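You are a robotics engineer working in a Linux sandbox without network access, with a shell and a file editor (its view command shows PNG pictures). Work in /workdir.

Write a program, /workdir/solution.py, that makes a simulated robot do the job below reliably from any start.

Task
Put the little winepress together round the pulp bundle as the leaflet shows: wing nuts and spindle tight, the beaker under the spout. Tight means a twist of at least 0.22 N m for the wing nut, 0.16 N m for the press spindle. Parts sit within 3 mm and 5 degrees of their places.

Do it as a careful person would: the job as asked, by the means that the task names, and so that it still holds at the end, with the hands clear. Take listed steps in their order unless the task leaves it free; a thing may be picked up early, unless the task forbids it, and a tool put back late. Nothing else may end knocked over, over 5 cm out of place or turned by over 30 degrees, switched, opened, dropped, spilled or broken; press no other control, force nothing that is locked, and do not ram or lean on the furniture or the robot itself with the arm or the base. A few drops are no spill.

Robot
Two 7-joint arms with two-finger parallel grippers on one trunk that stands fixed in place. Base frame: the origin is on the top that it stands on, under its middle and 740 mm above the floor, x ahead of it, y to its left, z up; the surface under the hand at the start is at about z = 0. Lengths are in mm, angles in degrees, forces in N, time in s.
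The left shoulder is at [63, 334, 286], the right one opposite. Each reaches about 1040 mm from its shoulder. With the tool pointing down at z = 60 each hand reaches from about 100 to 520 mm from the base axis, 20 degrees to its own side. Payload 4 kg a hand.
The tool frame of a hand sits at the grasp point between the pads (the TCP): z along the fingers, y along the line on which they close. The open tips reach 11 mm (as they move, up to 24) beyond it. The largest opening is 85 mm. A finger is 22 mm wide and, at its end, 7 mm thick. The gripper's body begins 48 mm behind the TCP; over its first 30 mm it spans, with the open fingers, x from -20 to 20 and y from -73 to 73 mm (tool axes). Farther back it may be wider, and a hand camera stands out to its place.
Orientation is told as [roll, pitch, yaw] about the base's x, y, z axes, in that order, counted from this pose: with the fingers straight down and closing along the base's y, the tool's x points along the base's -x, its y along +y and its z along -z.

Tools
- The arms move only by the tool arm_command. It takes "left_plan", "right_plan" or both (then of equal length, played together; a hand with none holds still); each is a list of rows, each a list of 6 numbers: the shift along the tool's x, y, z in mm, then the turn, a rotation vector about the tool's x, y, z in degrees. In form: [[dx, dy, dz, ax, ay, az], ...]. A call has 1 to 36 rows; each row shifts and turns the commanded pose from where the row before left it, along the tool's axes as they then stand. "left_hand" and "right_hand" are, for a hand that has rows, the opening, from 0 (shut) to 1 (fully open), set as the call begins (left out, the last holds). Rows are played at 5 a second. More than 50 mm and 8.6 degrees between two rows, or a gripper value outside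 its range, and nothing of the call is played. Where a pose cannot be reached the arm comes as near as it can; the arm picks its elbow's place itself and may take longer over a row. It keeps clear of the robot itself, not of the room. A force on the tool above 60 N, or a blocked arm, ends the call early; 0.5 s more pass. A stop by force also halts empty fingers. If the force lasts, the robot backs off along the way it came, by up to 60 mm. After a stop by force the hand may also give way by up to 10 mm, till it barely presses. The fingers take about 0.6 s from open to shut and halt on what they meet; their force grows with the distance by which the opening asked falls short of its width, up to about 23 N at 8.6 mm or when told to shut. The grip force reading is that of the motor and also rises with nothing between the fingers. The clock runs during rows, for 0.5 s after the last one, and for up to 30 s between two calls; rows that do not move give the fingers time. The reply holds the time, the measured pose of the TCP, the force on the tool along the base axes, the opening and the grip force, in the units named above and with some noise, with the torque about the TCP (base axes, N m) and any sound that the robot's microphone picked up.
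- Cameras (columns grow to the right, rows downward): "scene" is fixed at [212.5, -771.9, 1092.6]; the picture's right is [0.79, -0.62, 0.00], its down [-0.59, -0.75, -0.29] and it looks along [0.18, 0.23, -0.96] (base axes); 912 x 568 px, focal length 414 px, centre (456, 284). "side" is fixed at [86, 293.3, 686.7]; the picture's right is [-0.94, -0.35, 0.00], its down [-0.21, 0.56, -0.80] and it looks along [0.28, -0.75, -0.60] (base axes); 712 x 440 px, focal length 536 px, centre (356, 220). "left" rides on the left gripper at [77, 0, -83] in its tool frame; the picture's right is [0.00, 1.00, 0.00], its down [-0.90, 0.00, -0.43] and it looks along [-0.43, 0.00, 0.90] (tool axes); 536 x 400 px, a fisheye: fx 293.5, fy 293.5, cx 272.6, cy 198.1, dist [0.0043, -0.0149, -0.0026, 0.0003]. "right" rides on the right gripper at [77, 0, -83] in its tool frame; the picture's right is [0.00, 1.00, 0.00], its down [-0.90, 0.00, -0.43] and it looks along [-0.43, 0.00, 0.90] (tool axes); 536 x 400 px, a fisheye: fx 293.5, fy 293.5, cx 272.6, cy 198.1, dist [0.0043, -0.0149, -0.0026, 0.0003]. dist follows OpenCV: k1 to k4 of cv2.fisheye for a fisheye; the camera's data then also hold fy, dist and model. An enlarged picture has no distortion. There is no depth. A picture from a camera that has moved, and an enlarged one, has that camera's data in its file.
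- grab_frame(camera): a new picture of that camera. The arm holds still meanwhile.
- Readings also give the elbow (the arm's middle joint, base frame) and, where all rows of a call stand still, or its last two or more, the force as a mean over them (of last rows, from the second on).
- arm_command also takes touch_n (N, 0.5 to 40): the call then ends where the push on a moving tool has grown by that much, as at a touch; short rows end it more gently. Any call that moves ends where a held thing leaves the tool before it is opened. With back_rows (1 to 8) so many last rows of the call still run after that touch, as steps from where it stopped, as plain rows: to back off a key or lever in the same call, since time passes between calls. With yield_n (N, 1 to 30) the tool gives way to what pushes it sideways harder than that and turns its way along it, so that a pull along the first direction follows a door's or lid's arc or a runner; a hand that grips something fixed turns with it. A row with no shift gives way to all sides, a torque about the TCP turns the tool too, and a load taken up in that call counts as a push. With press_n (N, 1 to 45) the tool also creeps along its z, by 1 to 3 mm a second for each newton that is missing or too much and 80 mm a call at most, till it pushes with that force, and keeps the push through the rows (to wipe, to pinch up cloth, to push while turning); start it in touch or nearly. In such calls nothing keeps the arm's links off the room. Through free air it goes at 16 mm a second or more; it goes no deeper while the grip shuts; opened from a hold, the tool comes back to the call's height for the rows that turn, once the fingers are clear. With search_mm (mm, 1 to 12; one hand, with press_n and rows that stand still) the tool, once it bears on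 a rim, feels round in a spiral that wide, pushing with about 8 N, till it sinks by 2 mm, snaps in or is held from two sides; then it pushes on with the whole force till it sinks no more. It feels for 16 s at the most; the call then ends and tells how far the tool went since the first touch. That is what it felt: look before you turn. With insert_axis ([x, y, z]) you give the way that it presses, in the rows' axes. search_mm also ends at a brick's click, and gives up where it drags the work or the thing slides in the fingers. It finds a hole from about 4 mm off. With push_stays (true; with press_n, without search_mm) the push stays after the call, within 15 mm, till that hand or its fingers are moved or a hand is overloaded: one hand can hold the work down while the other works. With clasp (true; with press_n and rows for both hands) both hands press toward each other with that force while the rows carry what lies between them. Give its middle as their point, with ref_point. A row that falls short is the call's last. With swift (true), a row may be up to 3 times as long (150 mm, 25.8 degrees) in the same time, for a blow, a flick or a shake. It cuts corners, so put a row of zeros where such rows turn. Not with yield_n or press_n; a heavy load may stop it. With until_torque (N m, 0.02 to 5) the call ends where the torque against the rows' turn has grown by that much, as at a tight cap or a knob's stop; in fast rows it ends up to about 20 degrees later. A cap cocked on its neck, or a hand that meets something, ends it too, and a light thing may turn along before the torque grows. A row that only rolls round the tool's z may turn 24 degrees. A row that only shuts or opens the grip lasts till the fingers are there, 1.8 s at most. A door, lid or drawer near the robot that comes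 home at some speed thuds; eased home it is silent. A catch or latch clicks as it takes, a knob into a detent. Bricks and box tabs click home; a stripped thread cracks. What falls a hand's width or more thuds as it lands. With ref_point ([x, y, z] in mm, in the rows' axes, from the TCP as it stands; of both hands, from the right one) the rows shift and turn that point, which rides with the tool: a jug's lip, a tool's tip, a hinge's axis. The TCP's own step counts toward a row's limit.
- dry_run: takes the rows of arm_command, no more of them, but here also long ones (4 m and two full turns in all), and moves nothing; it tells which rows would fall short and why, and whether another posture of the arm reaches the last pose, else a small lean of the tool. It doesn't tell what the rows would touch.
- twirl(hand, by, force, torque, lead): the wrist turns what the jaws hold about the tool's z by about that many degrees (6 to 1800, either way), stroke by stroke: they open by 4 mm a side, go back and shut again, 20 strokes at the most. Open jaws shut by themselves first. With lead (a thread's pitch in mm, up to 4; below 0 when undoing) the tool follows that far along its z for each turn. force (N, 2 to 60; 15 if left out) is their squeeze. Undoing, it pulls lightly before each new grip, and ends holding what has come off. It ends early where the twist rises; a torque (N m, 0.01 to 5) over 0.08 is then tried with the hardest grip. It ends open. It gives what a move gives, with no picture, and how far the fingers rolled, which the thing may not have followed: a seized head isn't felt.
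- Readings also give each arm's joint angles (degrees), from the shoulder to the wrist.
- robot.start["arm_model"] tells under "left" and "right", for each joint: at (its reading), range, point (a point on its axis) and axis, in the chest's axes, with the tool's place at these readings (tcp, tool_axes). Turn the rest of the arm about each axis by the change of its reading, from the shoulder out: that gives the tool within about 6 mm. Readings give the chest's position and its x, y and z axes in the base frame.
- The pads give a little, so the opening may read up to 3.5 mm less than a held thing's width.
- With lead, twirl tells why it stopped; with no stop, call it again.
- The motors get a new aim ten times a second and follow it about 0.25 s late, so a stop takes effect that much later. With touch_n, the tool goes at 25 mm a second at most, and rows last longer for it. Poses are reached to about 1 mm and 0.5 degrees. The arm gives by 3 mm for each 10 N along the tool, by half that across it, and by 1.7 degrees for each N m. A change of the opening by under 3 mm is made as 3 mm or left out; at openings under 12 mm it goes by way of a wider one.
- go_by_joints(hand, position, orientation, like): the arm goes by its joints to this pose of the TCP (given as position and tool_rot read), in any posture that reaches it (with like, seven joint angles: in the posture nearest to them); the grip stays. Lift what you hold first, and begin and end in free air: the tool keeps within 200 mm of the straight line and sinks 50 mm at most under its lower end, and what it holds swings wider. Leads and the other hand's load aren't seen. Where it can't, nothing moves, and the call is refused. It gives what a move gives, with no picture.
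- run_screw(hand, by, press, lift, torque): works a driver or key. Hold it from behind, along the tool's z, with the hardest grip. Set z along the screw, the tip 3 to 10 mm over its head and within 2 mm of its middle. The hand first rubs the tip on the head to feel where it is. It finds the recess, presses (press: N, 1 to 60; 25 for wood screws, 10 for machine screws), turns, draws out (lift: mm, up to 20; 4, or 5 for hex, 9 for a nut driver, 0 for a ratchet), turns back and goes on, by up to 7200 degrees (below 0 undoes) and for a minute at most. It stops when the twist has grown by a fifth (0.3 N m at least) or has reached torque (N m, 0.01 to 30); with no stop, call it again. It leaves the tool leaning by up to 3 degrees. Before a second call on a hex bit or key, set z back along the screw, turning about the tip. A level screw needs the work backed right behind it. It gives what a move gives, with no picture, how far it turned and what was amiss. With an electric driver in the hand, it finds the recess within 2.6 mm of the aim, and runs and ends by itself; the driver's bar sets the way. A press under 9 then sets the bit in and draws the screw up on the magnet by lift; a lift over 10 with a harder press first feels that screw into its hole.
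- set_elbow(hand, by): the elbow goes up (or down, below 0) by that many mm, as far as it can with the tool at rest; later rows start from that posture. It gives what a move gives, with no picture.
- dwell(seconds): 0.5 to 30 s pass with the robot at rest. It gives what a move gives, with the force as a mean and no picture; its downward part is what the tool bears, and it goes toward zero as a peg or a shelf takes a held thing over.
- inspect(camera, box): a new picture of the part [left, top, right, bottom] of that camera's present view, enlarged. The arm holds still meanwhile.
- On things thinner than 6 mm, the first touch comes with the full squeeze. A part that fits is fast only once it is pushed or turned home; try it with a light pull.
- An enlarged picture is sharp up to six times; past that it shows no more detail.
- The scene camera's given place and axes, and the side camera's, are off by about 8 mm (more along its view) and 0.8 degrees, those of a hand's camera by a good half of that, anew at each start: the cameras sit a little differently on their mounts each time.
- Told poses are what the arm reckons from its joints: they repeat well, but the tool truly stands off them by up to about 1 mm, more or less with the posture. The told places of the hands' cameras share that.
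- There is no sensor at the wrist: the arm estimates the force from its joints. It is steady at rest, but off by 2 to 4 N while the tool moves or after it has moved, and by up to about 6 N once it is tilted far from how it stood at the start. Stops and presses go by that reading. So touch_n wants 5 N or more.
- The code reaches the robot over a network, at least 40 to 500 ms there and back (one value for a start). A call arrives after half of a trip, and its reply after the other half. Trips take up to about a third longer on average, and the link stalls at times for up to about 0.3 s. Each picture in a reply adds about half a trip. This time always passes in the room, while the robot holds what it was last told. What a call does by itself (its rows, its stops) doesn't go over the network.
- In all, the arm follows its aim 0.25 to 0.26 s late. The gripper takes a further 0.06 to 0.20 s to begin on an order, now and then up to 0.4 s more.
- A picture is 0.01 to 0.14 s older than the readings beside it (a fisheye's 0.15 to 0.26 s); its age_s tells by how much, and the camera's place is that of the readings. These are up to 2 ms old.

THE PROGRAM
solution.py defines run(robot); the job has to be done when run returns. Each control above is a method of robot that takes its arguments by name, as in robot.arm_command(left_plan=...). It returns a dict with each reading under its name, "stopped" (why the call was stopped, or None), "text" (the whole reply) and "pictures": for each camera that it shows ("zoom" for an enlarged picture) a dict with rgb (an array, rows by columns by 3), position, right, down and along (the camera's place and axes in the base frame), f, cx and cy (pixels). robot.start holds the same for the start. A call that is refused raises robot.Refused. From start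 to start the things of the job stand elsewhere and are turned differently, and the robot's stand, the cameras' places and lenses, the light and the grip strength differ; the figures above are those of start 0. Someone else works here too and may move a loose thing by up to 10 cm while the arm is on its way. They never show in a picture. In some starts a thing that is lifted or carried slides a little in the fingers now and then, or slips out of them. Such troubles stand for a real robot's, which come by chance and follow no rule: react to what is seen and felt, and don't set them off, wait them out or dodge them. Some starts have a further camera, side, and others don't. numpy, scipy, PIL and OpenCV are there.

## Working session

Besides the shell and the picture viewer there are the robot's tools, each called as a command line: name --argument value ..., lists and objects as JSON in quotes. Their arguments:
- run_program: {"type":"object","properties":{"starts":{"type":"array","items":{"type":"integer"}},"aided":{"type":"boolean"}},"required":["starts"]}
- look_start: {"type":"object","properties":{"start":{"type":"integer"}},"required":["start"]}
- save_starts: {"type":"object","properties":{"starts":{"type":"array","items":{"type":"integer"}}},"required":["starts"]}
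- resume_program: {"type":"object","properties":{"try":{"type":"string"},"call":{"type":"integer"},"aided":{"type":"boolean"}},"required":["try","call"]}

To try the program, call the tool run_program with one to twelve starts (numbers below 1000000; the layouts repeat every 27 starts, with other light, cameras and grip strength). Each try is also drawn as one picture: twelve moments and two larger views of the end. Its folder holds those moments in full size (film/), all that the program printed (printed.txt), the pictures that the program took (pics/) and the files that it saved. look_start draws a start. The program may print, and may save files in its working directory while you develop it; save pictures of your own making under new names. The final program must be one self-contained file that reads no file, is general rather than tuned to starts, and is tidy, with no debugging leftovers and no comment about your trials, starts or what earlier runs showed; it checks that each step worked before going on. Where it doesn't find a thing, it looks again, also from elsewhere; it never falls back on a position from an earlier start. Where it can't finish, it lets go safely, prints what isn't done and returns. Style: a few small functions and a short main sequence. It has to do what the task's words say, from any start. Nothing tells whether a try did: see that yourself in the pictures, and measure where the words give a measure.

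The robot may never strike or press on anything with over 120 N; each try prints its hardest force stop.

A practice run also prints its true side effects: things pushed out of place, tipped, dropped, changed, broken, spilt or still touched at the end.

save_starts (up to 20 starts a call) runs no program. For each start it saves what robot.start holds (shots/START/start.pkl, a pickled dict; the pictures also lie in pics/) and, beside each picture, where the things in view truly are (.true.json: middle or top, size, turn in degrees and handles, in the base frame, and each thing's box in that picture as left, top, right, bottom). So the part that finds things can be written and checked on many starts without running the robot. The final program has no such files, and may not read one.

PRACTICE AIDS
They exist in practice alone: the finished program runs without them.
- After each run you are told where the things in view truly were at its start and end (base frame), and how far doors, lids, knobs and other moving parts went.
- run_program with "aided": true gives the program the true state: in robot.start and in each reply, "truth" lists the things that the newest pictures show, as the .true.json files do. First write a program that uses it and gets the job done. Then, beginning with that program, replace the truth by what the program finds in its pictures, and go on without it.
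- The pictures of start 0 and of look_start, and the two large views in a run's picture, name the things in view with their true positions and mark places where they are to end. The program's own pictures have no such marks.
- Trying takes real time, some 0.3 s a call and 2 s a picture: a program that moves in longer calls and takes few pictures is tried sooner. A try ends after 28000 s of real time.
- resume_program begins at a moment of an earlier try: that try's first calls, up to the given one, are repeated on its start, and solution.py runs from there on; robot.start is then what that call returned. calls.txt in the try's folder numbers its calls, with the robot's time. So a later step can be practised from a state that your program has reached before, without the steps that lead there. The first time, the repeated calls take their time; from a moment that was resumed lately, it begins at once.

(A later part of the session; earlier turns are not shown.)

run_program --starts '[152,153,154,156,158,159,160,161,162,163,164,165]'

```text
start 152: the program ran to its end; ended at 1312 s after 644 calls; force stops 0; side effects: none; picture: runs/045_start152/film.png
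truly, at the start (base frame, mm): winepress base middle [345.0, -449.0, 101.0], turned -94.0 degrees; oak stave middle [132.0, -148.0, 52.0], turned -77.0 degrees; oak stave middle [144.0, -199.0, 52.0], turned -77.0 degrees; oak stave middle [155.0, -250.0, 52.0], turned -77.0 degrees; oak stave middle [179.0, -138.0, 52.0], turned -77.0 degrees; oak stave middle [190.0, -188.0, 52.0], turned -77.0 degrees; oak stave middle [202.0, -239.0, 52.0], turned -77.0 degrees; oak stave middle [225.0, -127.0, 52.0], turned -77.0 degrees; oak stave middle [237.0, -177.0, 52.0], turned -77.0 degrees; oak stave middle [249.0, -228.0, 52.0], turned -77.0 degrees; tied pulp bundle middle [96.0, -503.0, 28.0], turned 131.0 degrees; steel hoop middle [404.0, -149.0, 10.0], turned -97.0 degrees; wooden follower middle [42.0, -675.0, 22.0], turned -123.0 degrees; crossbeam middle [598.0, -715.0, 9.0], turned 99.0 degrees; juice beaker middle [121.0, -871.0, 19.0], turned 160.0 degrees; wing nut middle [493.0, -677.0, 10.0], turned 116.0 degrees
truly, at the end (base frame, mm): winepress base middle [343.0, -449.0, 101.0], turned -95.0 degrees; oak stave middle [344.0, -397.0, 105.0], turned -155.0 degrees; oak stave middle [376.0, -510.0, 105.0], turned -174.0 degrees; oak stave middle [386.0, -394.0, 105.0], turned 165.0 degrees; oak stave middle [313.0, -467.0, 105.0], turned 106.0 degrees; oak stave middle [337.0, -500.0, 105.0], turned 145.0 degrees; oak stave middle [418.0, -417.0, 105.0], turned 125.0 degrees; oak stave middle [316.0, -426.0, 105.0], turned 66.0 degrees; oak stave middle [429.0, -456.0, 105.0], turned -95.0 degrees; oak stave middle [412.0, -493.0, 105.0], turned -135.0 degrees; tied pulp bundle middle [370.0, -451.0, 106.0], turned 171.0 degrees; steel hoop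 middle [371.0, -450.0, 146.0], turned -164.0 degrees; wooden follower middle [371.0, -452.0, 136.0], turned -143.0 degrees; crossbeam middle [371.0, -452.0, 181.0], turned 85.0 degrees; juice beaker middle [254.0, -443.0, 23.0], turned 76.0 degrees; wing nut middle [360.0, -576.0, 201.0], turned 114.0 degrees
The winepress is together.

start 153: the program ran to its end; ended at 1717 s after 821 calls; force stops 0; side effects: none; picture: runs/045_start153/film.png
truly, at the start (base frame, mm): winepress base middle [375.0, -521.0, 101.0], turned -100.0 degrees; oak stave middle [168.0, -197.0, 52.0], turned -89.0 degrees; oak stave middle [169.0, -249.0, 52.0], turned -89.0 degrees; oak stave middle [170.0, -301.0, 52.0], turned -89.0 degrees; oak stave middle [216.0, -196.0, 52.0], turned -89.0 degrees; oak stave middle [217.0, -248.0, 52.0], turned -89.0 degrees; oak stave middle [218.0, -300.0, 52.0], turned -89.0 degrees; oak stave middle [264.0, -195.0, 52.0], turned -89.0 degrees; oak stave middle [265.0, -247.0, 52.0], turned -89.0 degrees; oak stave middle [266.0, -299.0, 52.0], turned -89.0 degrees; tied pulp bundle middle [249.0, -762.0, 34.0], turned -91.0 degrees; steel hoop middle [439.0, -237.0, 10.0], turned -169.0 degrees; wooden follower middle [85.0, -860.0, 22.0], turned -107.0 degrees; crossbeam middle [515.0, -728.0, 9.0], turned -5.0 degrees; juice beaker middle [140.0, -465.0, 19.0], turned 129.0 degrees; wing nut middle [165.0, -563.0, 10.0], turned -47.0 degrees
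truly, at the end (base frame, mm): winepress base middle [375.0, -521.0, 101.0], turned -101.0 degrees; oak stave middle [401.0, -585.0, 105.0], turned 178.0 degrees; oak stave middle [422.0, -470.0, 105.0], turned 159.0 degrees; oak stave middle [350.0, -495.0, 105.0], turned 59.0 degrees; oak stave middle [362.0, -571.0, 105.0], turned 139.0 degrees; oak stave middle [453.0, -497.0, 105.0], turned 119.0 degrees; oak stave middle [439.0, -572.0, 105.0], turned -141.0 degrees; oak stave middle [343.0, -536.0, 105.0], turned 99.0 degrees; oak stave middle [382.0, -470.0, 105.0], turned -161.0 degrees; oak stave middle [460.0, -537.0, 105.0], turned 79.0 degrees; tied pulp bundle middle [402.0, -525.0, 106.0], turned -162.0 degrees; steel hoop middle [402.0, -527.0, 146.0], turned -122.0 degrees; wooden follower middle [401.0, -526.0, 136.0], turned -76.0 degrees; crossbeam middle [402.0, -527.0, 181.0], turned -101.0 degrees; juice beaker middle [286.0, -503.0, 23.0], turned 2.0 degrees; wing nut middle [425.0, -403.0, 201.0], turned -43.0 degrees
The winepress is together.

start 154: the program ran to its end; ended at 1180 s after 639 calls; force stops 0; side effects: none; picture: runs/045_start154/film.png
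truly, at the start (base frame, mm): winepress base middle [366.0, -515.0, 101.0], turned -89.0 degrees; oak stave middle [192.0, -171.0, 52.0], turned -108.0 degrees; oak stave middle [177.0, -220.0, 52.0], turned -108.0 degrees; oak stave middle [161.0, -270.0, 52.0], turned -108.0 degrees; oak stave middle [238.0, -185.0, 52.0], turned -108.0 degrees; oak stave middle [223.0, -235.0, 52.0], turned -108.0 degrees; oak stave middle [207.0, -284.0, 52.0], turned -108.0 degrees; oak stave middle [284.0, -200.0, 52.0], turned -108.0 degrees; oak stave middle [268.0, -249.0, 52.0], turned -108.0 degrees; oak stave middle [253.0, -299.0, 52.0], turned -108.0 degrees; tied pulp bundle middle [111.0, -526.0, 28.0], turned -140.0 degrees; steel hoop middle [438.0, -201.0, 10.0], turned -11.0 degrees; wooden follower middle [256.0, -902.0, 22.0], turned -91.0 degrees; crossbeam middle [440.0, -836.0, 9.0], turned -92.0 degrees; juice beaker middle [173.0, -663.0, 19.0], turned 96.0 degrees; wing nut middle [96.0, -843.0, 10.0], turned 19.0 degrees
truly, at the end (base frame, mm): winepress base middle [365.0, -514.0, 101.0], turned -89.0 degrees; oak stave middle [363.0, -463.0, 105.0], turned -149.0 degrees; oak stave middle [404.0, -572.0, 105.0], turned -169.0 degrees; oak stave middle [402.0, -455.0, 105.0], turned 171.0 degrees; oak stave middle [336.0, -495.0, 105.0], turned 71.0 degrees; oak stave middle [363.0, -566.0, 105.0], turned 150.0 degrees; oak stave middle [438.0, -475.0, 105.0], turned 131.0 degrees; oak stave middle [439.0, -552.0, 105.0], turned 51.0 degrees; oak stave middle [337.0, -535.0, 105.0], turned 110.0 degrees; oak stave middle [452.0, -513.0, 105.0], turned 90.0 degrees; tied pulp bundle middle [391.0, -515.0, 106.0], turned -109.0 degrees; steel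 hoop middle [393.0, -514.0, 146.0], turned -99.0 degrees; wooden follower middle [393.0, -515.0, 136.0], turned -77.0 degrees; crossbeam middle [393.0, -514.0, 181.0], turned -89.0 degrees; juice beaker middle [277.0, -517.0, 23.0], turned 51.0 degrees; wing nut middle [394.0, -639.0, 201.0], turned -72.0 degrees
The winepress is together.

start 156: the program ran to its end; ended at 1918 s after 887 calls; force stops 0; side effects: none; picture: runs/045_start156/film.png
truly, at the start (base frame, mm): winepress base middle [344.0, -498.0, 101.0], turned -88.0 degrees; oak stave middle [169.0, -196.0, 52.0], turned -75.0 degrees; oak stave middle [182.0, -246.0, 52.0], turned -75.0 degrees; oak stave middle [196.0, -297.0, 52.0], turned -75.0 degrees; oak stave middle [215.0, -184.0, 52.0], turned -75.0 degrees; oak stave middle [229.0, -234.0, 52.0], turned -75.0 degrees; oak stave middle [242.0, -284.0, 52.0], turned -75.0 degrees; oak stave middle [261.0, -171.0, 52.0], turned -75.0 degrees; oak stave middle [275.0, -221.0, 52.0], turned -75.0 degrees; oak stave middle [289.0, -271.0, 52.0], turned -75.0 degrees; tied pulp bundle middle [105.0, -757.0, 28.0], turned -165.0 degrees; steel hoop middle [454.0, -253.0, 10.0], turned 11.0 degrees; wooden follower middle [136.0, -929.0, 22.0], turned 73.0 degrees; crossbeam middle [453.0, -835.0, 9.0], turned -83.0 degrees; juice beaker middle [114.0, -444.0, 19.0], turned 67.0 degrees; wing nut middle [160.0, -642.0, 10.0], turned 105.0 degrees
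truly, at the end (base frame, mm): winepress base middle [344.0, -497.0, 101.0], turned -88.0 degrees; oak stave middle [415.0, -456.0, 105.0], turned 133.0 degrees; oak stave middle [379.0, -437.0, 105.0], turned 173.0 degrees; oak stave middle [314.0, -478.0, 105.0], turned -108.0 degrees; oak stave middle [343.0, -549.0, 105.0], turned 152.0 degrees; oak stave middle [431.0, -494.0, 105.0], turned 92.0 degrees; oak stave middle [384.0, -554.0, 105.0], turned 13.0 degrees; oak stave middle [418.0, -532.0, 105.0], turned -128.0 degrees; oak stave middle [339.0, -446.0, 105.0], turned 32.0 degrees; oak stave middle [316.0, -519.0, 105.0], turned -68.0 degrees; tied pulp bundle middle [372.0, -496.0, 106.0], turned 124.0 degrees; steel hoop middle [372.0, -496.0, 146.0], turned -89.0 degrees; wooden follower middle [372.0, -496.0, 136.0], turned 91.0 degrees; crossbeam middle [372.0, -497.0, 181.0], turned -88.0 degrees; juice beaker middle [114.0, -444.0, 19.0], turned 67.0 degrees; wing nut middle [376.0, -621.0, 201.0], turned 107.0 degrees
Stopped: the spindle is not to be seen. Not done: spindle, tightening the spindle, beaker

start 158: the program ran to its end; ended at 1487 s after 721 calls; force stops 0; side effects: none; picture: runs/045_start158/film.png
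truly, at the start (base frame, mm): winepress base middle [342.0, -486.0, 101.0], turned -91.0 degrees; oak stave middle [192.0, -192.0, 52.0], turned -83.0 degrees; oak stave middle [199.0, -243.0, 52.0], turned -83.0 degrees; oak stave middle [205.0, -295.0, 52.0], turned -83.0 degrees; oak stave middle [240.0, -185.0, 52.0], turned -83.0 degrees; oak stave middle [246.0, -237.0, 52.0], turned -83.0 degrees; oak stave middle [253.0, -288.0, 52.0], turned -83.0 degrees; oak stave middle [287.0, -179.0, 52.0], turned -83.0 degrees; oak stave middle [294.0, -231.0, 52.0], turned -83.0 degrees; oak stave middle [301.0, -282.0, 52.0], turned -83.0 degrees; tied pulp bundle middle [117.0, -679.0, 28.0], turned 148.0 degrees; steel hoop middle [420.0, -175.0, 10.0], turned -1.0 degrees; wooden follower middle [226.0, -909.0, 22.0], turned -120.0 degrees; crossbeam middle [467.0, -819.0, 9.0], turned -95.0 degrees; juice beaker middle [133.0, -519.0, 19.0], turned -9.0 degrees; wing nut middle [568.0, -678.0, 10.0], turned -103.0 degrees
truly, at the end (base frame, mm): winepress base middle [341.0, -486.0, 101.0], turned -91.0 degrees; oak stave middle [379.0, -544.0, 105.0], turned -171.0 degrees; oak stave middle [415.0, -448.0, 105.0], turned 129.0 degrees; oak stave middle [380.0, -427.0, 105.0], turned 169.0 degrees; oak stave middle [313.0, -506.0, 105.0], turned 109.0 degrees; oak stave middle [338.0, -537.0, 105.0], turned 149.0 degrees; oak stave middle [313.0, -465.0, 105.0], turned 70.0 degrees; oak stave middle [414.0, -524.0, 105.0], turned 50.0 degrees; oak stave middle [429.0, -487.0, 105.0], turned 89.0 degrees; oak stave middle [340.0, -434.0, 105.0], turned 29.0 degrees; tied pulp bundle middle [369.0, -487.0, 106.0], turned 87.0 degrees; steel hoop middle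 [370.0, -486.0, 146.0], turned -76.0 degrees; wooden follower middle [369.0, -487.0, 136.0], turned -121.0 degrees; crossbeam middle [369.0, -487.0, 181.0], turned -90.0 degrees; juice beaker middle [253.0, -484.0, 23.0], turned -66.0 degrees; wing nut middle [370.0, -361.0, 201.0], turned -25.0 degrees
The winepress is together.

start 159: the program ran to its end; ended at 1370 s after 745 calls; force stops 0; side effects: none; picture: runs/045_start159/film.png
truly, at the start (base frame, mm): winepress base middle [363.0, -410.0, 101.0], turned -90.0 degrees; oak stave middle [127.0, -90.0, 52.0], turned -94.0 degrees; oak stave middle [123.0, -142.0, 52.0], turned -94.0 degrees; oak stave middle [119.0, -194.0, 52.0], turned -94.0 degrees; oak stave middle [175.0, -93.0, 52.0], turned -94.0 degrees; oak stave middle [171.0, -145.0, 52.0], turned -94.0 degrees; oak stave middle [167.0, -197.0, 52.0], turned -94.0 degrees; oak stave middle [223.0, -97.0, 52.0], turned -94.0 degrees; oak stave middle [219.0, -149.0, 52.0], turned -94.0 degrees; oak stave middle [215.0, -201.0, 52.0], turned -94.0 degrees; tied pulp bundle middle [92.0, -629.0, 28.0], turned -46.0 degrees; steel hoop middle [418.0, -140.0, 10.0], turned -88.0 degrees; wooden follower middle [111.0, -775.0, 22.0], turned -174.0 degrees; crossbeam middle [554.0, -692.0, 9.0], turned 96.0 degrees; juice beaker middle [137.0, -461.0, 19.0], turned 28.0 degrees; wing nut middle [530.0, -414.0, 10.0], turned -154.0 degrees
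truly, at the end (base frame, mm): winepress base middle [362.0, -411.0, 101.0], turned -90.0 degrees; oak stave middle [435.0, -448.0, 105.0], turned -130.0 degrees; oak stave middle [360.0, -462.0, 105.0], turned 150.0 degrees; oak stave middle [400.0, -352.0, 105.0], turned 170.0 degrees; oak stave middle [449.0, -410.0, 105.0], turned 90.0 degrees; oak stave middle [436.0, -372.0, 105.0], turned 130.0 degrees; oak stave middle [400.0, -470.0, 105.0], turned -170.0 degrees; oak stave middle [334.0, -390.0, 105.0], turned -110.0 degrees; oak stave middle [334.0, -431.0, 105.0], turned 110.0 degrees; oak stave middle [360.0, -359.0, 105.0], turned -150.0 degrees; tied pulp bundle middle [390.0, -410.0, 106.0], turned -75.0 degrees; steel hoop middle [390.0, -410.0, 146.0], turned 169.0 degrees; wooden follower middle [389.0, -411.0, 136.0], turned -159.0 degrees; crossbeam middle [390.0, -410.0, 181.0], turned 90.0 degrees; juice beaker middle [275.0, -410.0, 23.0], turned -70.0 degrees; wing nut middle [390.0, -536.0, 201.0], turned 127.0 degrees
The winepress is together.

start 160: the program ran to its end; ended at 1648 s after 1022 calls; force stops 0; side effects: none; picture: runs/045_start160/film.png
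truly, at the start (base frame, mm): winepress base middle [380.0, -326.0, 101.0], turned 0.0 degrees; oak stave middle [89.0, -63.0, 52.0], turned -80.0 degrees; oak stave middle [99.0, -114.0, 52.0], turned -80.0 degrees; oak stave middle [108.0, -165.0, 52.0], turned -80.0 degrees; oak stave middle [137.0, -54.0, 52.0], turned -80.0 degrees; oak stave middle [146.0, -105.0, 52.0], turned -80.0 degrees; oak stave middle [155.0, -156.0, 52.0], turned -80.0 degrees; oak stave middle [184.0, -45.0, 52.0], turned -80.0 degrees; oak stave middle [193.0, -97.0, 52.0], turned -80.0 degrees; oak stave middle [202.0, -148.0, 52.0], turned -80.0 degrees; tied pulp bundle middle [196.0, -543.0, 34.0], turned -120.0 degrees; steel hoop middle [364.0, -26.0, 10.0], turned -74.0 degrees; wooden follower middle [257.0, -712.0, 22.0], turned 98.0 degrees; crossbeam middle [438.0, -622.0, 9.0], turned -90.0 degrees; juice beaker middle [542.0, -541.0, 19.0], turned 159.0 degrees; wing nut middle [136.0, -429.0, 10.0], turned -8.0 degrees
truly, at the end (base frame, mm): winepress base middle [380.0, -326.0, 101.0], turned 0.0 degrees; oak stave middle [328.0, -329.0, 105.0], turned 120.0 degrees; oak stave middle [400.0, -355.0, 105.0], turned -160.0 degrees; oak stave middle [360.0, -355.0, 105.0], turned 160.0 degrees; oak stave middle [321.0, -288.0, 105.0], turned -100.0 degrees; oak stave middle [418.0, -253.0, 105.0], turned 140.0 degrees; oak stave middle [380.0, -240.0, 105.0], turned 180.0 degrees; oak stave middle [439.0, -289.0, 105.0], turned -80.0 degrees; oak stave middle [431.0, -329.0, 105.0], turned 60.0 degrees; oak stave middle [342.0, -253.0, 105.0], turned -140.0 degrees; tied pulp bundle middle [379.0, -300.0, 106.0], turned -91.0 degrees; steel hoop middle [380.0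, -298.0, 146.0], turned 3.0 degrees; wooden follower middle [380.0, -299.0, 136.0], turned 84.0 degrees; crossbeam middle [381.0, -299.0, 181.0], turned 0.0 degrees; juice beaker middle [379.0, -415.0, 23.0], turned 84.0 degrees; wing nut middle [505.0, -300.0, 201.0], turned 158.0 degrees
The winepress is together.

start 161: the program ran to its end; ended at 1519 s after 722 calls; force stops 0; side effects: none; picture: runs/045_start161/film.png
truly, at the start (base frame, mm): winepress base middle [305.0, -86.0, 101.0], turned -1.0 degrees; oak stave middle [128.0, 205.0, 52.0], turned -79.0 degrees; oak stave middle [138.0, 154.0, 52.0], turned -79.0 degrees; oak stave middle [148.0, 103.0, 52.0], turned -79.0 degrees; oak stave middle [175.0, 214.0, 52.0], turned -79.0 degrees; oak stave middle [185.0, 163.0, 52.0], turned -79.0 degrees; oak stave middle [195.0, 112.0, 52.0], turned -79.0 degrees; oak stave middle [222.0, 223.0, 52.0], turned -79.0 degrees; oak stave middle [232.0, 172.0, 52.0], turned -79.0 degrees; oak stave middle [242.0, 121.0, 52.0], turned -79.0 degrees; tied pulp bundle middle [257.0, -313.0, 33.0], turned 98.0 degrees; steel hoop middle [407.0, 147.0, 10.0], turned -160.0 degrees; wooden follower middle [167.0, -510.0, 22.0], turned -66.0 degrees; crossbeam middle [635.0, -414.0, 9.0], turned -85.0 degrees; juice beaker middle [137.0, -255.0, 19.0], turned -20.0 degrees; wing nut middle [386.0, -298.0, 10.0], turned 103.0 degrees
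truly, at the end (base frame, mm): winepress base middle [305.0, -86.0, 101.0], turned 0.0 degrees; oak stave middle [344.0, -14.0, 105.0], turned 140.0 degrees; oak stave middle [306.0, 1.0, 105.0], turned 180.0 degrees; oak stave middle [267.0, -13.0, 105.0], turned -140.0 degrees; oak stave middle [247.0, -48.0, 105.0], turned 81.0 degrees; oak stave middle [285.0, -114.0, 105.0], turned 160.0 degrees; oak stave middle [326.0, -115.0, 105.0], turned -160.0 degrees; oak stave middle [364.0, -48.0, 105.0], turned -79.0 degrees; oak stave middle [254.0, -87.0, 105.0], turned -60.0 degrees; oak stave middle [357.0, -88.0, 105.0], turned -120.0 degrees; tied pulp bundle middle [306.0, -60.0, 106.0], turned 148.0 degrees; steel hoop middle [306.0, -58.0, 146.0], turned -65.0 degrees; wooden follower middle [305.0, -59.0, 136.0], turned 9.0 degrees; crossbeam middle [304.0, -58.0, 181.0], turned 180.0 degrees; juice beaker middle [304.0, -173.0, 23.0], turned -110.0 degrees; wing nut middle [430.0, -59.0, 201.0], turned 5.0 degrees
The winepress is together.

start 162: the program ran to its end; ended at 1349 s after 689 calls; force stops 0; side effects: none; picture: runs/045_start162/film.png
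truly, at the start (base frame, mm): winepress base middle [409.0, -510.0, 101.0], turned -87.0 degrees; oak stave middle [201.0, -160.0, 52.0], turned -98.0 degrees; oak stave middle [194.0, -212.0, 52.0], turned -98.0 degrees; oak stave middle [188.0, -263.0, 52.0], turned -98.0 degrees; oak stave middle [249.0, -167.0, 52.0], turned -98.0 degrees; oak stave middle [242.0, -218.0, 52.0], turned -98.0 degrees; oak stave middle [235.0, -270.0, 52.0], turned -98.0 degrees; oak stave middle [297.0, -173.0, 52.0], turned -98.0 degrees; oak stave middle [290.0, -225.0, 52.0], turned -98.0 degrees; oak stave middle [283.0, -276.0, 52.0], turned -98.0 degrees; tied pulp bundle middle [165.0, -692.0, 33.0], turned 40.0 degrees; steel hoop middle [440.0, -134.0, 10.0], turned -72.0 degrees; wooden follower middle [246.0, -850.0, 22.0], turned -82.0 degrees; crossbeam middle [555.0, -824.0, 9.0], turned -169.0 degrees; juice beaker middle [159.0, -390.0, 19.0], turned -33.0 degrees; wing nut middle [245.0, -508.0, 10.0], turned -59.0 degrees
truly, at the end (base frame, mm): winepress base middle [408.0, -510.0, 101.0], turned -87.0 degrees; oak stave middle [381.0, -532.0, 105.0], turned 113.0 degrees; oak stave middle [479.0, -468.0, 105.0], turned 133.0 degrees; oak stave middle [443.0, -449.0, 105.0], turned 172.0 degrees; oak stave middle [495.0, -506.0, 105.0], turned 93.0 degrees; oak stave middle [408.0, -562.0, 105.0], turned 153.0 degrees; oak stave middle [448.0, -567.0, 105.0], turned -167.0 degrees; oak stave middle [483.0, -545.0, 105.0], turned 53.0 degrees; oak stave middle [378.0, -491.0, 105.0], turned -107.0 degrees; oak stave middle [403.0, -459.0, 105.0], turned 33.0 degrees; tied pulp bundle middle [434.0, -509.0, 106.0], turned -33.0 degrees; steel hoop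 middle [435.0, -509.0, 146.0], turned -146.0 degrees; wooden follower middle [436.0, -509.0, 136.0], turned -94.0 degrees; crossbeam middle [436.0, -508.0, 181.0], turned 93.0 degrees; juice beaker middle [319.0, -514.0, 23.0], turned -164.0 degrees; wing nut middle [430.0, -384.0, 201.0], turned 142.0 degrees
The winepress is together.

start 163: the program ran to its end; ended at 1273 s after 608 calls; force stops 0; side effects: none; picture: runs/045_start163/film.png
truly, at the start (base frame, mm): winepress base middle [377.0, -517.0, 101.0], turned -90.0 degrees; oak stave middle [227.0, -166.0, 52.0], turned -107.0 degrees; oak stave middle [213.0, -216.0, 52.0], turned -107.0 degrees; oak stave middle [198.0, -265.0, 52.0], turned -107.0 degrees; oak stave middle [273.0, -179.0, 52.0], turned -107.0 degrees; oak stave middle [259.0, -229.0, 52.0], turned -107.0 degrees; oak stave middle [244.0, -279.0, 52.0], turned -107.0 degrees; oak stave middle [319.0, -193.0, 52.0], turned -107.0 degrees; oak stave middle [305.0, -243.0, 52.0], turned -107.0 degrees; oak stave middle [290.0, -293.0, 52.0], turned -107.0 degrees; tied pulp bundle middle [344.0, -763.0, 34.0], turned -99.0 degrees; steel hoop middle [435.0, -245.0, 10.0], turned -90.0 degrees; wooden follower middle [80.0, -817.0, 22.0], turned -103.0 degrees; crossbeam middle [651.0, -713.0, 9.0], turned 141.0 degrees; juice beaker middle [133.0, -448.0, 19.0], turned -38.0 degrees; wing nut middle [192.0, -591.0, 10.0], turned -36.0 degrees
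truly, at the end (base frame, mm): winepress base middle [377.0, -517.0, 101.0], turned -89.0 degrees; oak stave middle [463.0, -516.0, 105.0], turned 91.0 degrees; oak stave middle [375.0, -569.0, 105.0], turned 151.0 degrees; oak stave middle [414.0, -459.0, 105.0], turned 171.0 degrees; oak stave middle [450.0, -555.0, 105.0], turned 51.0 degrees; oak stave middle [348.0, -538.0, 105.0], turned 111.0 degrees; oak stave middle [449.0, -479.0, 105.0], turned 130.0 degrees; oak stave middle [415.0, -575.0, 105.0], turned -169.0 degrees; oak stave middle [347.0, -498.0, 105.0], turned -109.0 degrees; oak stave middle [374.0, -466.0, 105.0], turned 31.0 degrees; tied pulp bundle middle [404.0, -518.0, 106.0], turned 168.0 degrees; steel hoop middle [404.0, -516.0, 146.0], turned -118.0 degrees; wooden follower middle [405.0, -517.0, 136.0], turned -113.0 degrees; crossbeam middle [403.0, -517.0, 181.0], turned 91.0 degrees; juice beaker middle [290.0, -518.0, 23.0], turned -112.0 degrees; wing nut middle [405.0, -642.0, 201.0], turned -69.0 degrees
The winepress is together.

start 164: the program ran to its end; ended at 1417 s after 714 calls; force stops 0; side effects: none; picture: runs/045_start164/film.png
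truly, at the start (base frame, mm): winepress base middle [365.0, -503.0, 101.0], turned -95.0 degrees; oak stave middle [205.0, -161.0, 52.0], turned -123.0 degrees; oak stave middle [177.0, -205.0, 52.0], turned -123.0 degrees; oak stave middle [148.0, -249.0, 52.0], turned -123.0 degrees; oak stave middle [245.0, -187.0, 52.0], turned -123.0 degrees; oak stave middle [217.0, -231.0, 52.0], turned -123.0 degrees; oak stave middle [189.0, -275.0, 52.0], turned -123.0 degrees; oak stave middle [285.0, -213.0, 52.0], turned -123.0 degrees; oak stave middle [257.0, -257.0, 52.0], turned -123.0 degrees; oak stave middle [229.0, -301.0, 52.0], turned -123.0 degrees; tied pulp bundle middle [325.0, -754.0, 34.0], turned -85.0 degrees; steel hoop middle [452.0, -207.0, 10.0], turned -82.0 degrees; wooden follower middle [155.0, -909.0, 22.0], turned -158.0 degrees; crossbeam middle [445.0, -825.0, 9.0], turned -90.0 degrees; juice beaker middle [177.0, -491.0, 19.0], turned -62.0 degrees; wing nut middle [206.0, -711.0, 10.0], turned 136.0 degrees
truly, at the end (base frame, mm): winepress base middle [364.0, -503.0, 101.0], turned -95.0 degrees; oak stave middle [334.0, -521.0, 105.0], turned 105.0 degrees; oak stave middle [397.0, -564.0, 105.0], turned -175.0 degrees; oak stave middle [407.0, -447.0, 105.0], turned 166.0 degrees; oak stave middle [434.0, -547.0, 105.0], turned -135.0 degrees; oak stave middle [358.0, -554.0, 105.0], turned 145.0 degrees; oak stave middle [440.0, -471.0, 105.0], turned 125.0 degrees; oak stave middle [337.0, -480.0, 105.0], turned 65.0 degrees; oak stave middle [365.0, -451.0, 105.0], turned -154.0 degrees; oak stave middle [451.0, -510.0, 105.0], turned 85.0 degrees; tied pulp bundle middle [392.0, -505.0, 106.0], turned -139.0 degrees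; steel hoop middle [392.0, -505.0, 146.0], turned 22.0 degrees; wooden follower middle [393.0, -505.0, 136.0], turned -165.0 degrees; crossbeam middle [392.0, -506.0, 181.0], turned -95.0 degrees; juice beaker middle [275.0, -496.0, 23.0], turned -80.0 degrees; wing nut middle [401.0, -380.0, 201.0], turned 151.0 degrees
The winepress is together.

start 165: the program ran to its end; ended at 1461 s after 735 calls; force stops 0; side effects: none; picture: runs/045_start165/film.png
truly, at the start (base frame, mm): winepress base middle [347.0, -323.0, 101.0], turned 1.0 degrees; oak stave middle [125.0, -4.0, 52.0], turned -73.0 degrees; oak stave middle [140.0, -54.0, 52.0], turned -73.0 degrees; oak stave middle [156.0, -103.0, 52.0], turned -73.0 degrees; oak stave middle [170.0, 10.0, 52.0], turned -73.0 degrees; oak stave middle [186.0, -39.0, 52.0], turned -73.0 degrees; oak stave middle [202.0, -89.0, 52.0], turned -73.0 degrees; oak stave middle [216.0, 25.0, 52.0], turned -73.0 degrees; oak stave middle [232.0, -25.0, 52.0], turned -73.0 degrees; oak stave middle [247.0, -75.0, 52.0], turned -73.0 degrees; tied pulp bundle middle [267.0, -543.0, 34.0], turned -103.0 degrees; steel hoop middle [409.0, -12.0, 10.0], turned -112.0 degrees; wooden follower middle [82.0, -671.0, 22.0], turned 145.0 degrees; crossbeam middle [572.0, -519.0, 9.0], turned 174.0 degrees; juice beaker middle [245.0, -740.0, 19.0], turned 44.0 degrees; wing nut middle [380.0, -533.0, 10.0], turned -46.0 degrees
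truly, at the end (base frame, mm): winepress base middle [348.0, -322.0, 101.0], turned 1.0 degrees; oak stave middle [399.0, -323.0, 105.0], turned -118.0 degrees; oak stave middle [307.0, -251.0, 105.0], turned -139.0 degrees; oak stave middle [329.0, -351.0, 105.0], turned 161.0 degrees; oak stave middle [288.0, -286.0, 105.0], turned 82.0 degrees; oak stave middle [368.0, -350.0, 105.0], turned -159.0 degrees; oak stave middle [346.0, -236.0, 105.0], turned 1.0 degrees; oak stave middle [405.0, -283.0, 105.0], turned -79.0 degrees; oak stave middle [297.0, -326.0, 105.0], turned 121.0 degrees; oak stave middle [384.0, -248.0, 105.0], turned 141.0 degrees; tied pulp bundle middle [347.0, -294.0, 106.0], turned -161.0 degrees; steel hoop middle [346.0, -293.0, 146.0], turned 158.0 degrees; wooden follower middle [346.0, -294.0, 136.0], turned 129.0 degrees; crossbeam middle [348.0, -294.0, 181.0], turned -179.0 degrees; juice beaker middle [350.0, -410.0, 23.0], turned 30.0 degrees; wing nut middle [472.0, -292.0, 201.0], turned 157.0 degrees
The winepress is together.
```

View /workdir/runs/045_start156/film.png

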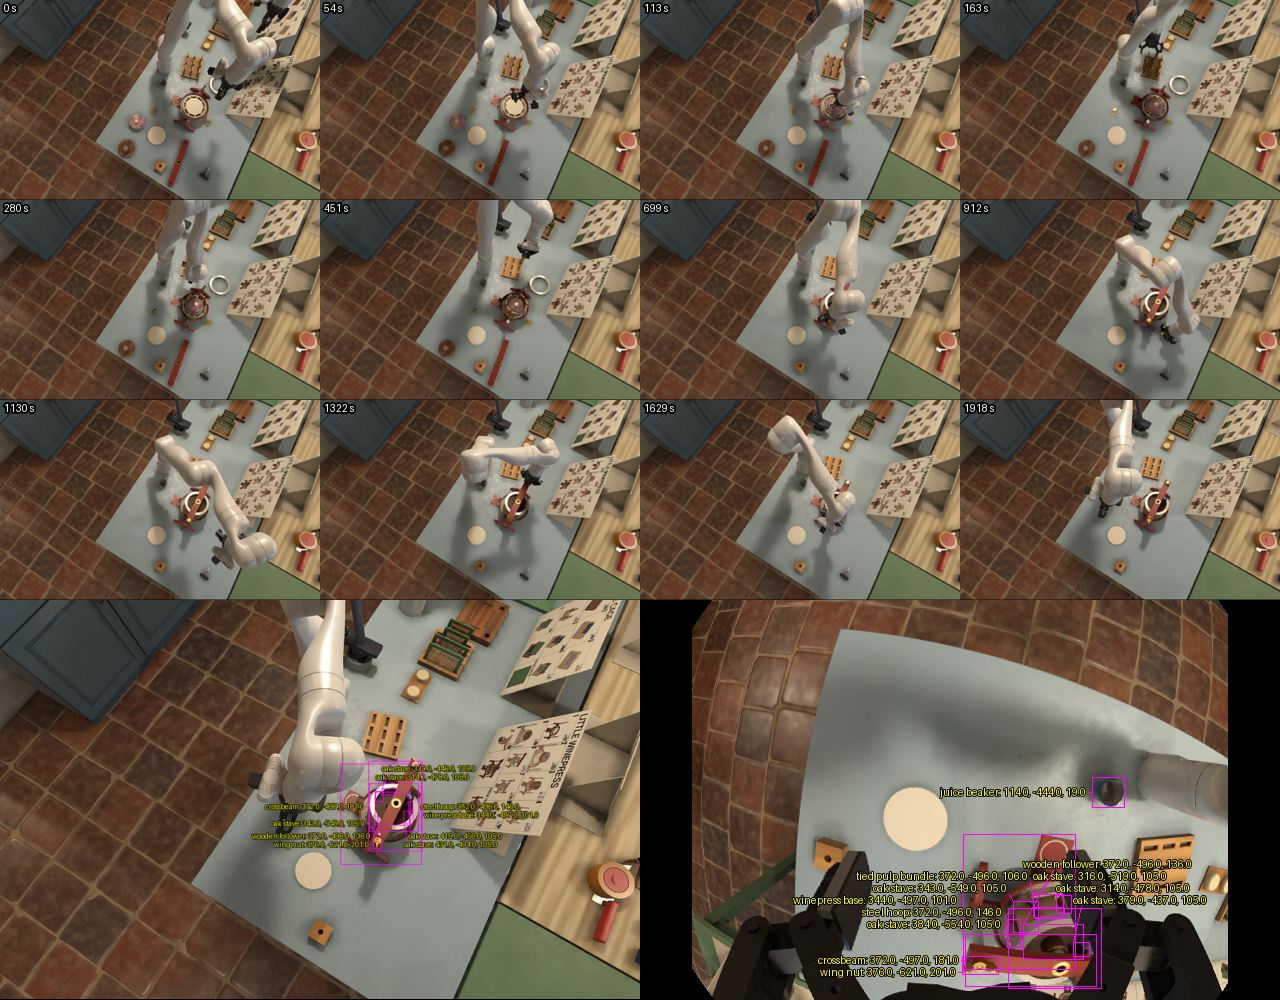

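```bash
cd /workdir && ls runs/045_start156 && cat runs/045_start156/printed.txt | tail -5 && cat seg.sh && grep -n "left the tool\|thud\|fall" runs/045_start*/calls.txt | cut -c1-220 | head -30
```

```text
calls.txt
film
film.png
pics
printed.txt
solution.py
Stopped: the spindle is not to be seen. Not done: spindle, tightening the spindle, beaker
#!/bin/bash
# seg.sh run t0 t1 : log between sim times
awk -v a=$2 -v b=$3 '$1=="t"{t=$2} t>=a&&t<=b' runs/$1/log.txt | sed 's/ \+/ /g; s/\[ /[/g; s/J \[[^]]*\]//; s/np.float64//; s/the commanded pose.*//; s/(right hand)//; s/\(\.[0-9][0-9]\)[0-9]*/\1/g' | grep -v "candidate\|travel" | awk '/-> fit/{printf " %s",$2; next} {printf "\n%s",$0}' | cut -c1-${4:-220}; echo
```

```bash
cd /workdir && awk '{print}' runs/045_start156/calls.txt | sed -n '600,887p' | cut -c1-150 | awk 'NR%1==0' | head -60; head -3 runs/045_start156/calls.txt; ls runs/045_start156/pics | wc -l; ls runs/045_start156/pics | tail -90 | tr '\n' ' '
```

```text
600 1236.0 s inspect
601 1237.0 s dry_run
602 1242.5 s arm_command
603 1246.5 s set_elbow
604 1246.8 s inspect
605 1248.5 s arm_command
606 1251.2 s arm_command
607 1252.5 s arm_command
608 1254.7 s arm_command
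609 1256.2 s arm_command
610 1256.6 s inspect
611 1257.6 s dry_run
612 1261.8 s arm_command
613 1262.2 s inspect
614 1264.0 s arm_command
615 1264.4 s inspect
616 1266.2 s arm_command
617 1267.8 s arm_command
618 1271.1 s arm_command
619 1272.6 s arm_command
620 1275.1 s arm_command
621 1275.5 s inspect
622 1276.3 s dry_run
623 1280.2 s arm_command
624 1280.5 s inspect
625 1282.2 s arm_command
626 1284.7 s arm_command
627 1286.1 s arm_command
628 1288.2 s arm_command
629 1289.7 s arm_command
630 1290.1 s inspect
631 1292.1 s dry_run
632 1293.5 s arm_command
633 1293.9 s inspect
634 1295.7 s arm_command
635 1298.8 s arm_command
636 1300.3 s arm_command
637 1303.9 s arm_command
638 1308.8 s arm_command
639 1310.5 s arm_command
640 1314.6 s arm_command
641 1315.7 s arm_command
642 1320.0 s arm_command
643 1321.7 s arm_command
644 1326.1 s arm_command
645 1330.5 s arm_command
646 1332.0 s arm_command
647 1336.0 s arm_command
648 1340.4 s arm_command
649 1341.8 s arm_command
650 1345.7 s arm_command
651 1350.0 s arm_command
652 1351.6 s arm_command
653 1357.9 s arm_command
654 1362.2 s arm_command
655 1363.7 s arm_command
656 1368.3 s arm_command
657 1373.5 s arm_command
658 1375.4 s arm_command
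659 1379.2 s arm_command
1 5.7 s arm_command
2 9.5 s go_by_joints
3 10.0 s dry_run
418
688_zoom.json 688_zoom.png 691_zoom.json 691_zoom.png 757_zoom.json 757_zoom.png 761_zoom.json 761_zoom.png 816_zoom.json 816_zoom.png 819_zoom.json 819_zoom.png 821_zoom.json 821_zoom.png 827_zoom.json 827_zoom.png 830_zoom.json 830_zoom.png 836_zoom.json 836_zoom.png 840_zoom.json 840_zoom.png 842_zoom.json 842_zoom.png 848_zoom.json 848_zoom.png 851_zoom.json 851_zoom.png 857_zoom.json 857_zoom.png 861_zoom.json 861_zoom.png 864_zoom.json 864_zoom.png 867_right.json 867_right.png 870_right.json 870_right.png 873_right.json 873_right.png 876_right.json 876_right.png 879_right.json 879_right.png 882_right.json 882_right.png 885_right.json 885_right.png 888_right.json 888_right.png 891_right.json 891_right.png 894_right.json 894_right.png 897_right.json 897_right.png 900_right.json 900_right.png 903_right.json 903_right.png 907_zoom.json 907_zoom.png 910_zoom.json 910_zoom.png 913_right.json 913_right.png 916_right.json 916_right.png 919_right.json 919_right.png 922_right.json 922_right.png 925_right.json 925_right.png 928_right.json 928_right.png 931_right.json 931_right.png 934_right.json 934_right.png 937_right.json 937_right.png 940_right.json 940_right.png 943_right.json 943_right.png 946_right.json 946_right.png 949_right.json 949_right.png 
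```

```bash
cd /workdir && sed -n '745,830p' runs/045_start156/calls.txt | tr '\n' ';' | sed 's/arm_command/a/g'; cd runs/045_start156/pics; python3 ../../../mont.py 300 5 816_zoom.png 819_zoom.png 821_zoom.png 827_zoom.png 830_zoom.png 836_zoom.png 840_zoom.png 842_zoom.png 848_zoom.png 851_zoom.png 857_zoom.png 861_zoom.png 864_zoom.png 867_right.png 870_right.png; cat ../../../mont.py
```

```text
745 1626.2 s a;746 1627.5 s a;747 1628.8 s a;748 1630.0 s a;749 1631.3 s a;750 1632.7 s a;751 1634.8 s a;752 1636.1 s a;753 1636.5 s inspect;754 1640.2 s dry_run;755 1643.8 s a;756 1644.2 s inspect;757 1646.0 s a;758 1646.3 s inspect;759 1648.1 s a;760 1649.4 s a;761 1652.7 s a;762 1654.4 s a;763 1656.9 s a;764 1657.2 s inspect;765 1658.0 s dry_run;766 1660.7 s a;767 1661.1 s inspect;768 1662.8 s a;769 1665.2 s a;770 1666.5 s a;771 1668.6 s a;772 1669.9 s a;773 1670.3 s inspect;774 1671.2 s dry_run;775 1677.1 s a;776 1681.0 s set_elbow;777 1681.4 s inspect;778 1683.1 s a;779 1683.5 s inspect;780 1685.3 s a;781 1686.8 s a;782 1690.0 s a;783 1692.0 s a;784 1694.5 s a;785 1694.8 s inspect;786 1695.7 s dry_run;787 1700.2 s a;788 1700.6 s inspect;789 1702.6 s a;790 1705.7 s a;791 1707.1 s a;792 1709.4 s a;793 1710.6 s a;794 1711.0 s inspect;795 1712.0 s dry_run;796 1714.5 s a;797 1714.8 s inspect;798 1715.9 s dry_run;799 1719.6 s a;800 1720.0 s inspect;801 1722.7 s dry_run;802 1726.8 s a;803 1727.3 s grab_frame;804 1727.9 s dry_run;805 1730.2 s a;806 1730.5 s grab_frame;807 1731.2 s dry_run;808 1733.3 s a;809 1733.7 s grab_frame;810 1734.4 s dry_run;811 1736.5 s a;812 1736.9 s grab_frame;813 1737.5 s dry_run;814 1739.7 s a;815 1740.0 s grab_frame;816 1740.7 s dry_run;817 1742.7 s a;818 1743.1 s grab_frame;819 1765.8 s dry_run;820 1771.9 s a;821 1772.3 s grab_frame;822 1772.9 s dry_run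;823 1775.2 s a;824 1775.5 s grab_frame;825 1776.2 s dry_run;826 1778.5 s a;827 1779.0 s grab_frame;828 1779.7 s dry_run;829 1782.0 s a;830 1782.4 s grab_frame;import sys, cv2, numpy as np
def mont(out, ims, cols, w=400):
    cs = []
    for im in ims:
        s = w / im.shape[1]; cs.append(cv2.resize(im, None, fx=s, fy=s, interpolation=cv2.INTER_AREA if s < 1 else cv2.INTER_CUBIC)[:, :w])
    h = max(c.shape[0] for c in cs); cs = [np.pad(c, ((0, h - c.shape[0]), (0, w - c.shape[1]), (0, 0))) for c in cs]
    cs += [0 * cs[0]] * (-len(cs) % cols)
    cv2.imwrite(out, np.vstack([np.hstack(cs[i:i + cols]) for i in range(0, len(cs), cols)]))
if __name__ == '__main__':
    ims = []
    for f in sys.argv[3:]:
        im = cv2.imread(f); cv2.putText(im, f[-22:], (4, 14), 0, 0.45, (255, 255, 0), 1); ims.append(im)
    mont('my/m.png', ims, int(sys.argv[2]), int(sys.argv[1]))
```

```bash
cd /workdir; P=runs/045_start156/pics; python3 mont.py 300 5 $P/{816,819,821,827,830,836,840,842,848,851,857,861,864}_zoom.png $P/867_right.png $P/870_right.png
```

```text
(no output)
```

View /workdir/my/m.png

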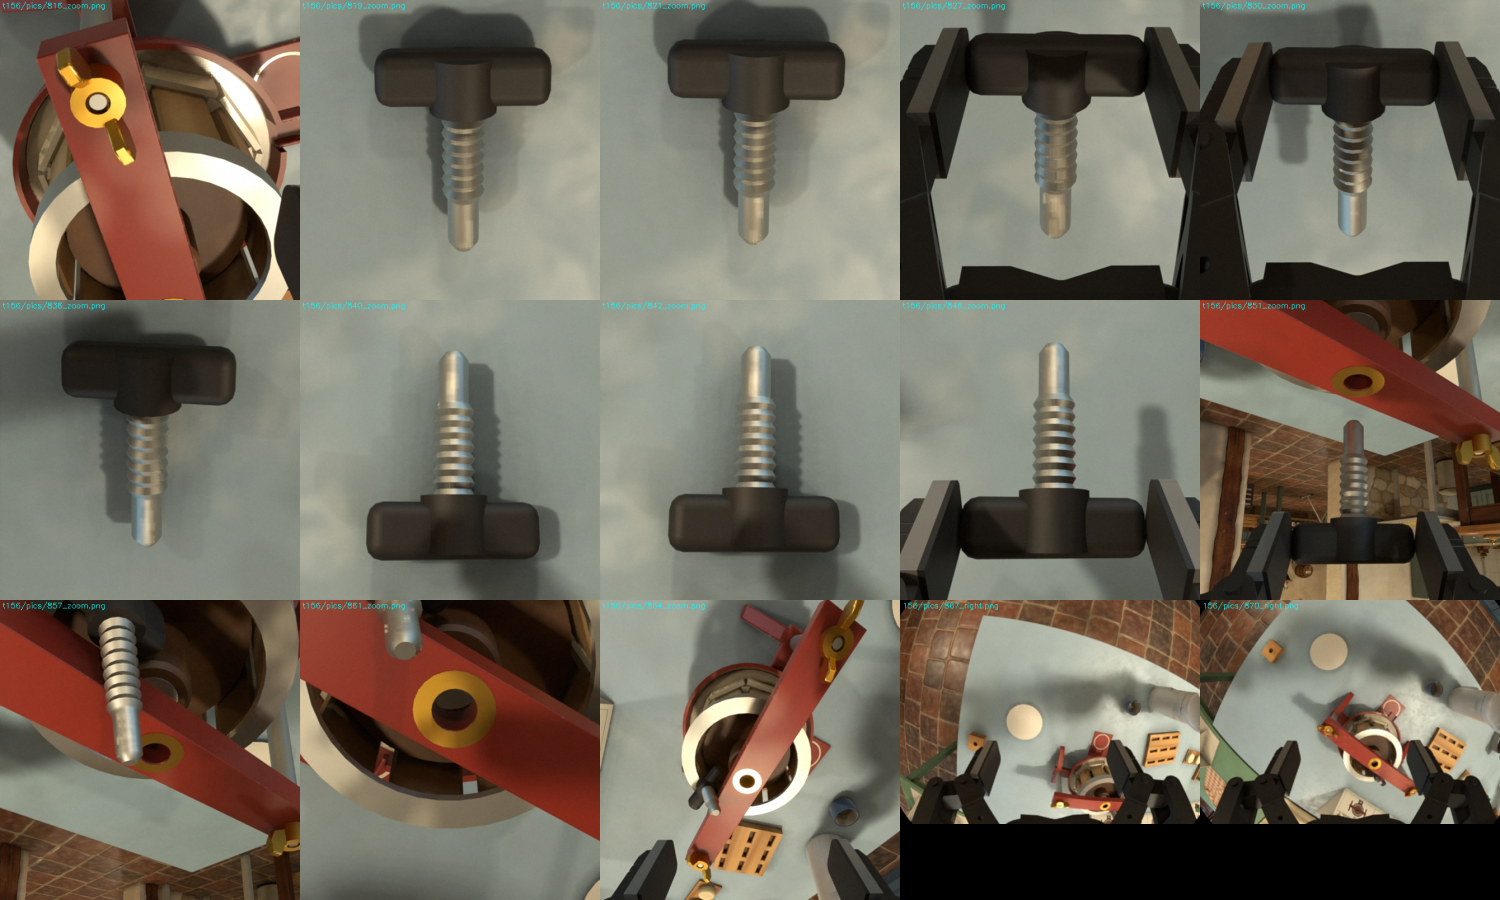

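```bash
cd /workdir; cat dv.py | head -60; cat mk.py | head -40; cat src/dev.py | head -80; ls runs/045_start156/pics | head -60 | grep png | tr '\n' ' '; cat runs/045_start156/pics/851_zoom.json
```

```text
import glob,json
exec(''.join(open(f).read() for f in sorted(glob.glob('src/[0-9]*.py')))+open('src/dev.py').read())
from mont import mont
def pic_of(reply): return list(reply['pictures'].values())[0]
def set_mount(start):
    s=pickle.load(open(f'shots/{start%27}/start.pkl','rb')); r,p,y=s['right_tool_rot']
    View.mount=inv(pose(*s['right_position'],y,p,r)@DOWN)@camera_pose(s['pictures']['right']); View.error=np.eye(4)
def draw(view,items,others=(),txt='',scale=1):
    im=cv2.resize(view.lens['rgb'][:,:,::-1].copy(),None,fx=scale,fy=scale,interpolation=cv2.INTER_CUBIC)
    for shape,X in items:
        for u in view.pixels(X,view.edges(shape,X,others)[0]):
            cv2.circle(im,tuple(int(round(((c+.5)*scale-.5)*16)) for c in u),10,(0,255,0),-1,cv2.LINE_AA,4)
    cv2.putText(im,txt,(3,18),0,0.55,(0,255,255),2)
    return im
def truth(s):
    out={}
    for cam in ('scene','side','right','left'):
        try: d=json.load(open(f'shots/{s%27}/pics/000_{cam}.true.json'))
        except Exception: continue
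        for t in d['things']: out[(t['name'],tuple(t['centre']))]=t
    return list(out.values())
def runview(f,width=85):
    d=json.load(open(f[:-4]+'.json')); d['rgb']=cv2.imread(f)[:,:,::-1]; return View(d,width)
def dataset(s):
    d=sorted(glob.glob(f'runs/01[5-9]_start{s}'))[0]
    fs=sorted(glob.glob(d+'/pics/*_right.png')); j=json.load(open(fs[0][:-4]+'.json'))
    st=pickle.load(open(f'shots/{s%27}/start.pkl','rb'))
    set_mount(s)
    return [runview(f) for f in fs[1:]],[runview(f) for f in sorted(glob.glob(d+'/pics/*_zoom.png'))]
def true_base(s):
    t=[t for t in truth(s) if t['name']=='winepress base'][0]
    return pose(*t['centre'][:2],0,t['yaw'])@pose(0,27.5)
def zoom_at(run,t,width=85):
    calls=[float(l.split()[1]) for l in open(f'runs/{run}/calls.txt') if 'inspect' in l]
    return runview(sorted(glob.glob(f'runs/{run}/pics/*_zoom.png'))[next(i for i,c in enumerate(calls) if c>=t)],width)
# mk.py run tag -> prints python that restores state
import pickle,sys,numpy as np
def inline(run,tag):
    parts,err,mount,cleared=pickle.load(open(f'runs/{run}/state_{tag}.pkl','rb'))
    L=lambda X:'np.array(%r)'%np.round(X,5).tolist()
    s='def restore(robot):\n    _LOG[0]=None; _KEEP.clear()\n    robot.start.setdefault("pictures",{})\n    if "right" not in robot.start["pictures"] or "right_position" not in robot.start:\n        r=robot.dwell(seconds=0.5); r["pictures"]=robot.grab_frame(camera="right")["pictures"]; robot.start=r\n    b=Bench(robot); View.error=%s; View.mount=%s\n'%(L(err),L(mount))
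    for n,X,d,o,se in parts: s+='    p=Part(KINDS[%r],%s); b.parts.append(p); p.done=%r; p.homes=[%s]; p.seat=%s\n'%(n,L(X),d,','.join(map(L,[] if o is None else o if isinstance(o,list) else [o])),None if se is None else L(se))
    s+='    return b\n'
    return s
if __name__=='__main__': open('st.py','w').write(inline(*sys.argv[1:3]))
import pickle, time, os  #dev
np.set_printoptions(precision=1, suppress=True, linewidth=220)  #dev
_LOG = [None]; _KEEP = []  #dev
def log(*a):  #dev
    if _LOG[0] is None: _LOG[0] = open('log.txt', 'w')  #dev
    print(*a, file=_LOG[0], flush=True)  #dev
def show(X): return np.round([*X[:3, 3], *Rotation.from_matrix(X[:3, :3]).as_euler('xyz', degrees=True)], 1)  #dev
def trace(h, n, o):  #dev
    l = h.reply; extra = [x for x in l['text'].split('\n') if not x.startswith(('time', 'left_', 'right_', 'chest', 'right joints', 'left joints'))]  #dev
    log('   t', l['time'], n, o or '', show(h.at @ DOWN), 'err', gap(h.aim, h.at), 'F', l['right_force'], 'Tz', l['right_torque'][2], 'w', l['right_grip_width'], 'J', [round(j) for j in l['right_joint angles']], ' | '.join(extra)[:160])  #dev
def keep(view, shape, X, others):  #dev
    im = view.lens['rgb'][:, :, ::-1].copy()  #dev
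    for u in view.pixels(X, view.edges(shape, X, others)[0]): cv2.circle(im, tuple(int(round(c * 16)) for c in u), 10, (0, 255, 0), -1, cv2.LINE_AA, 4)  #dev
    _KEEP.append(1); cv2.imwrite(f'fit{len(_KEEP):03d}.jpg', im); log('     -> fit%03d' % len(_KEEP))  #dev
def state(b, tag):  #dev
    pickle.dump(([(p.kind.name, p.X, p.done, p.homes, p.seat) for p in b.parts], View.error, View.mount, []), open(f'state_{tag}.pkl', 'wb')); log('STATE', tag, 't', b.hand.reply['time'])  #dev
_search, _N, CAP = Bench.search, [], [7]  #dev
def _capped(self, part):  #dev
    _N.append(1)  #dev
    if len(_N) > CAP[0]: raise Lost('dev cap on searches')  #dev
    return _search(self, part)  #dev
Bench.search = _capped  #dev
000_left.png 000_right.png 000_scene.png 000_side.png 007_right.png 010_right.png 014_right.png 018_right.png 021_right.png 025_right.png 029_zoom.png 033_zoom.png 037_zoom.png 040_zoom.png 044_zoom.png 047_zoom.png 051_zoom.png 054_zoom.png 062_zoom.png 066_zoom.png 073_zoom.png 077_zoom.png 079_zoom.png 087_zoom.png 091_zoom.png 098_zoom.png 102_zoom.png 104_zoom.png 111_zoom.png 115_zoom.png {"position": [465.3, -411.6, 278.0], "right": [0.656, -0.7548, 0.0042], "down": [-0.2185, -0.1844, 0.9583], "along": [-0.7225, -0.6296, -0.2858], "f": 507.5, "cx": 271.6, "cy": 303.3, "age_s": 0.196}
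```

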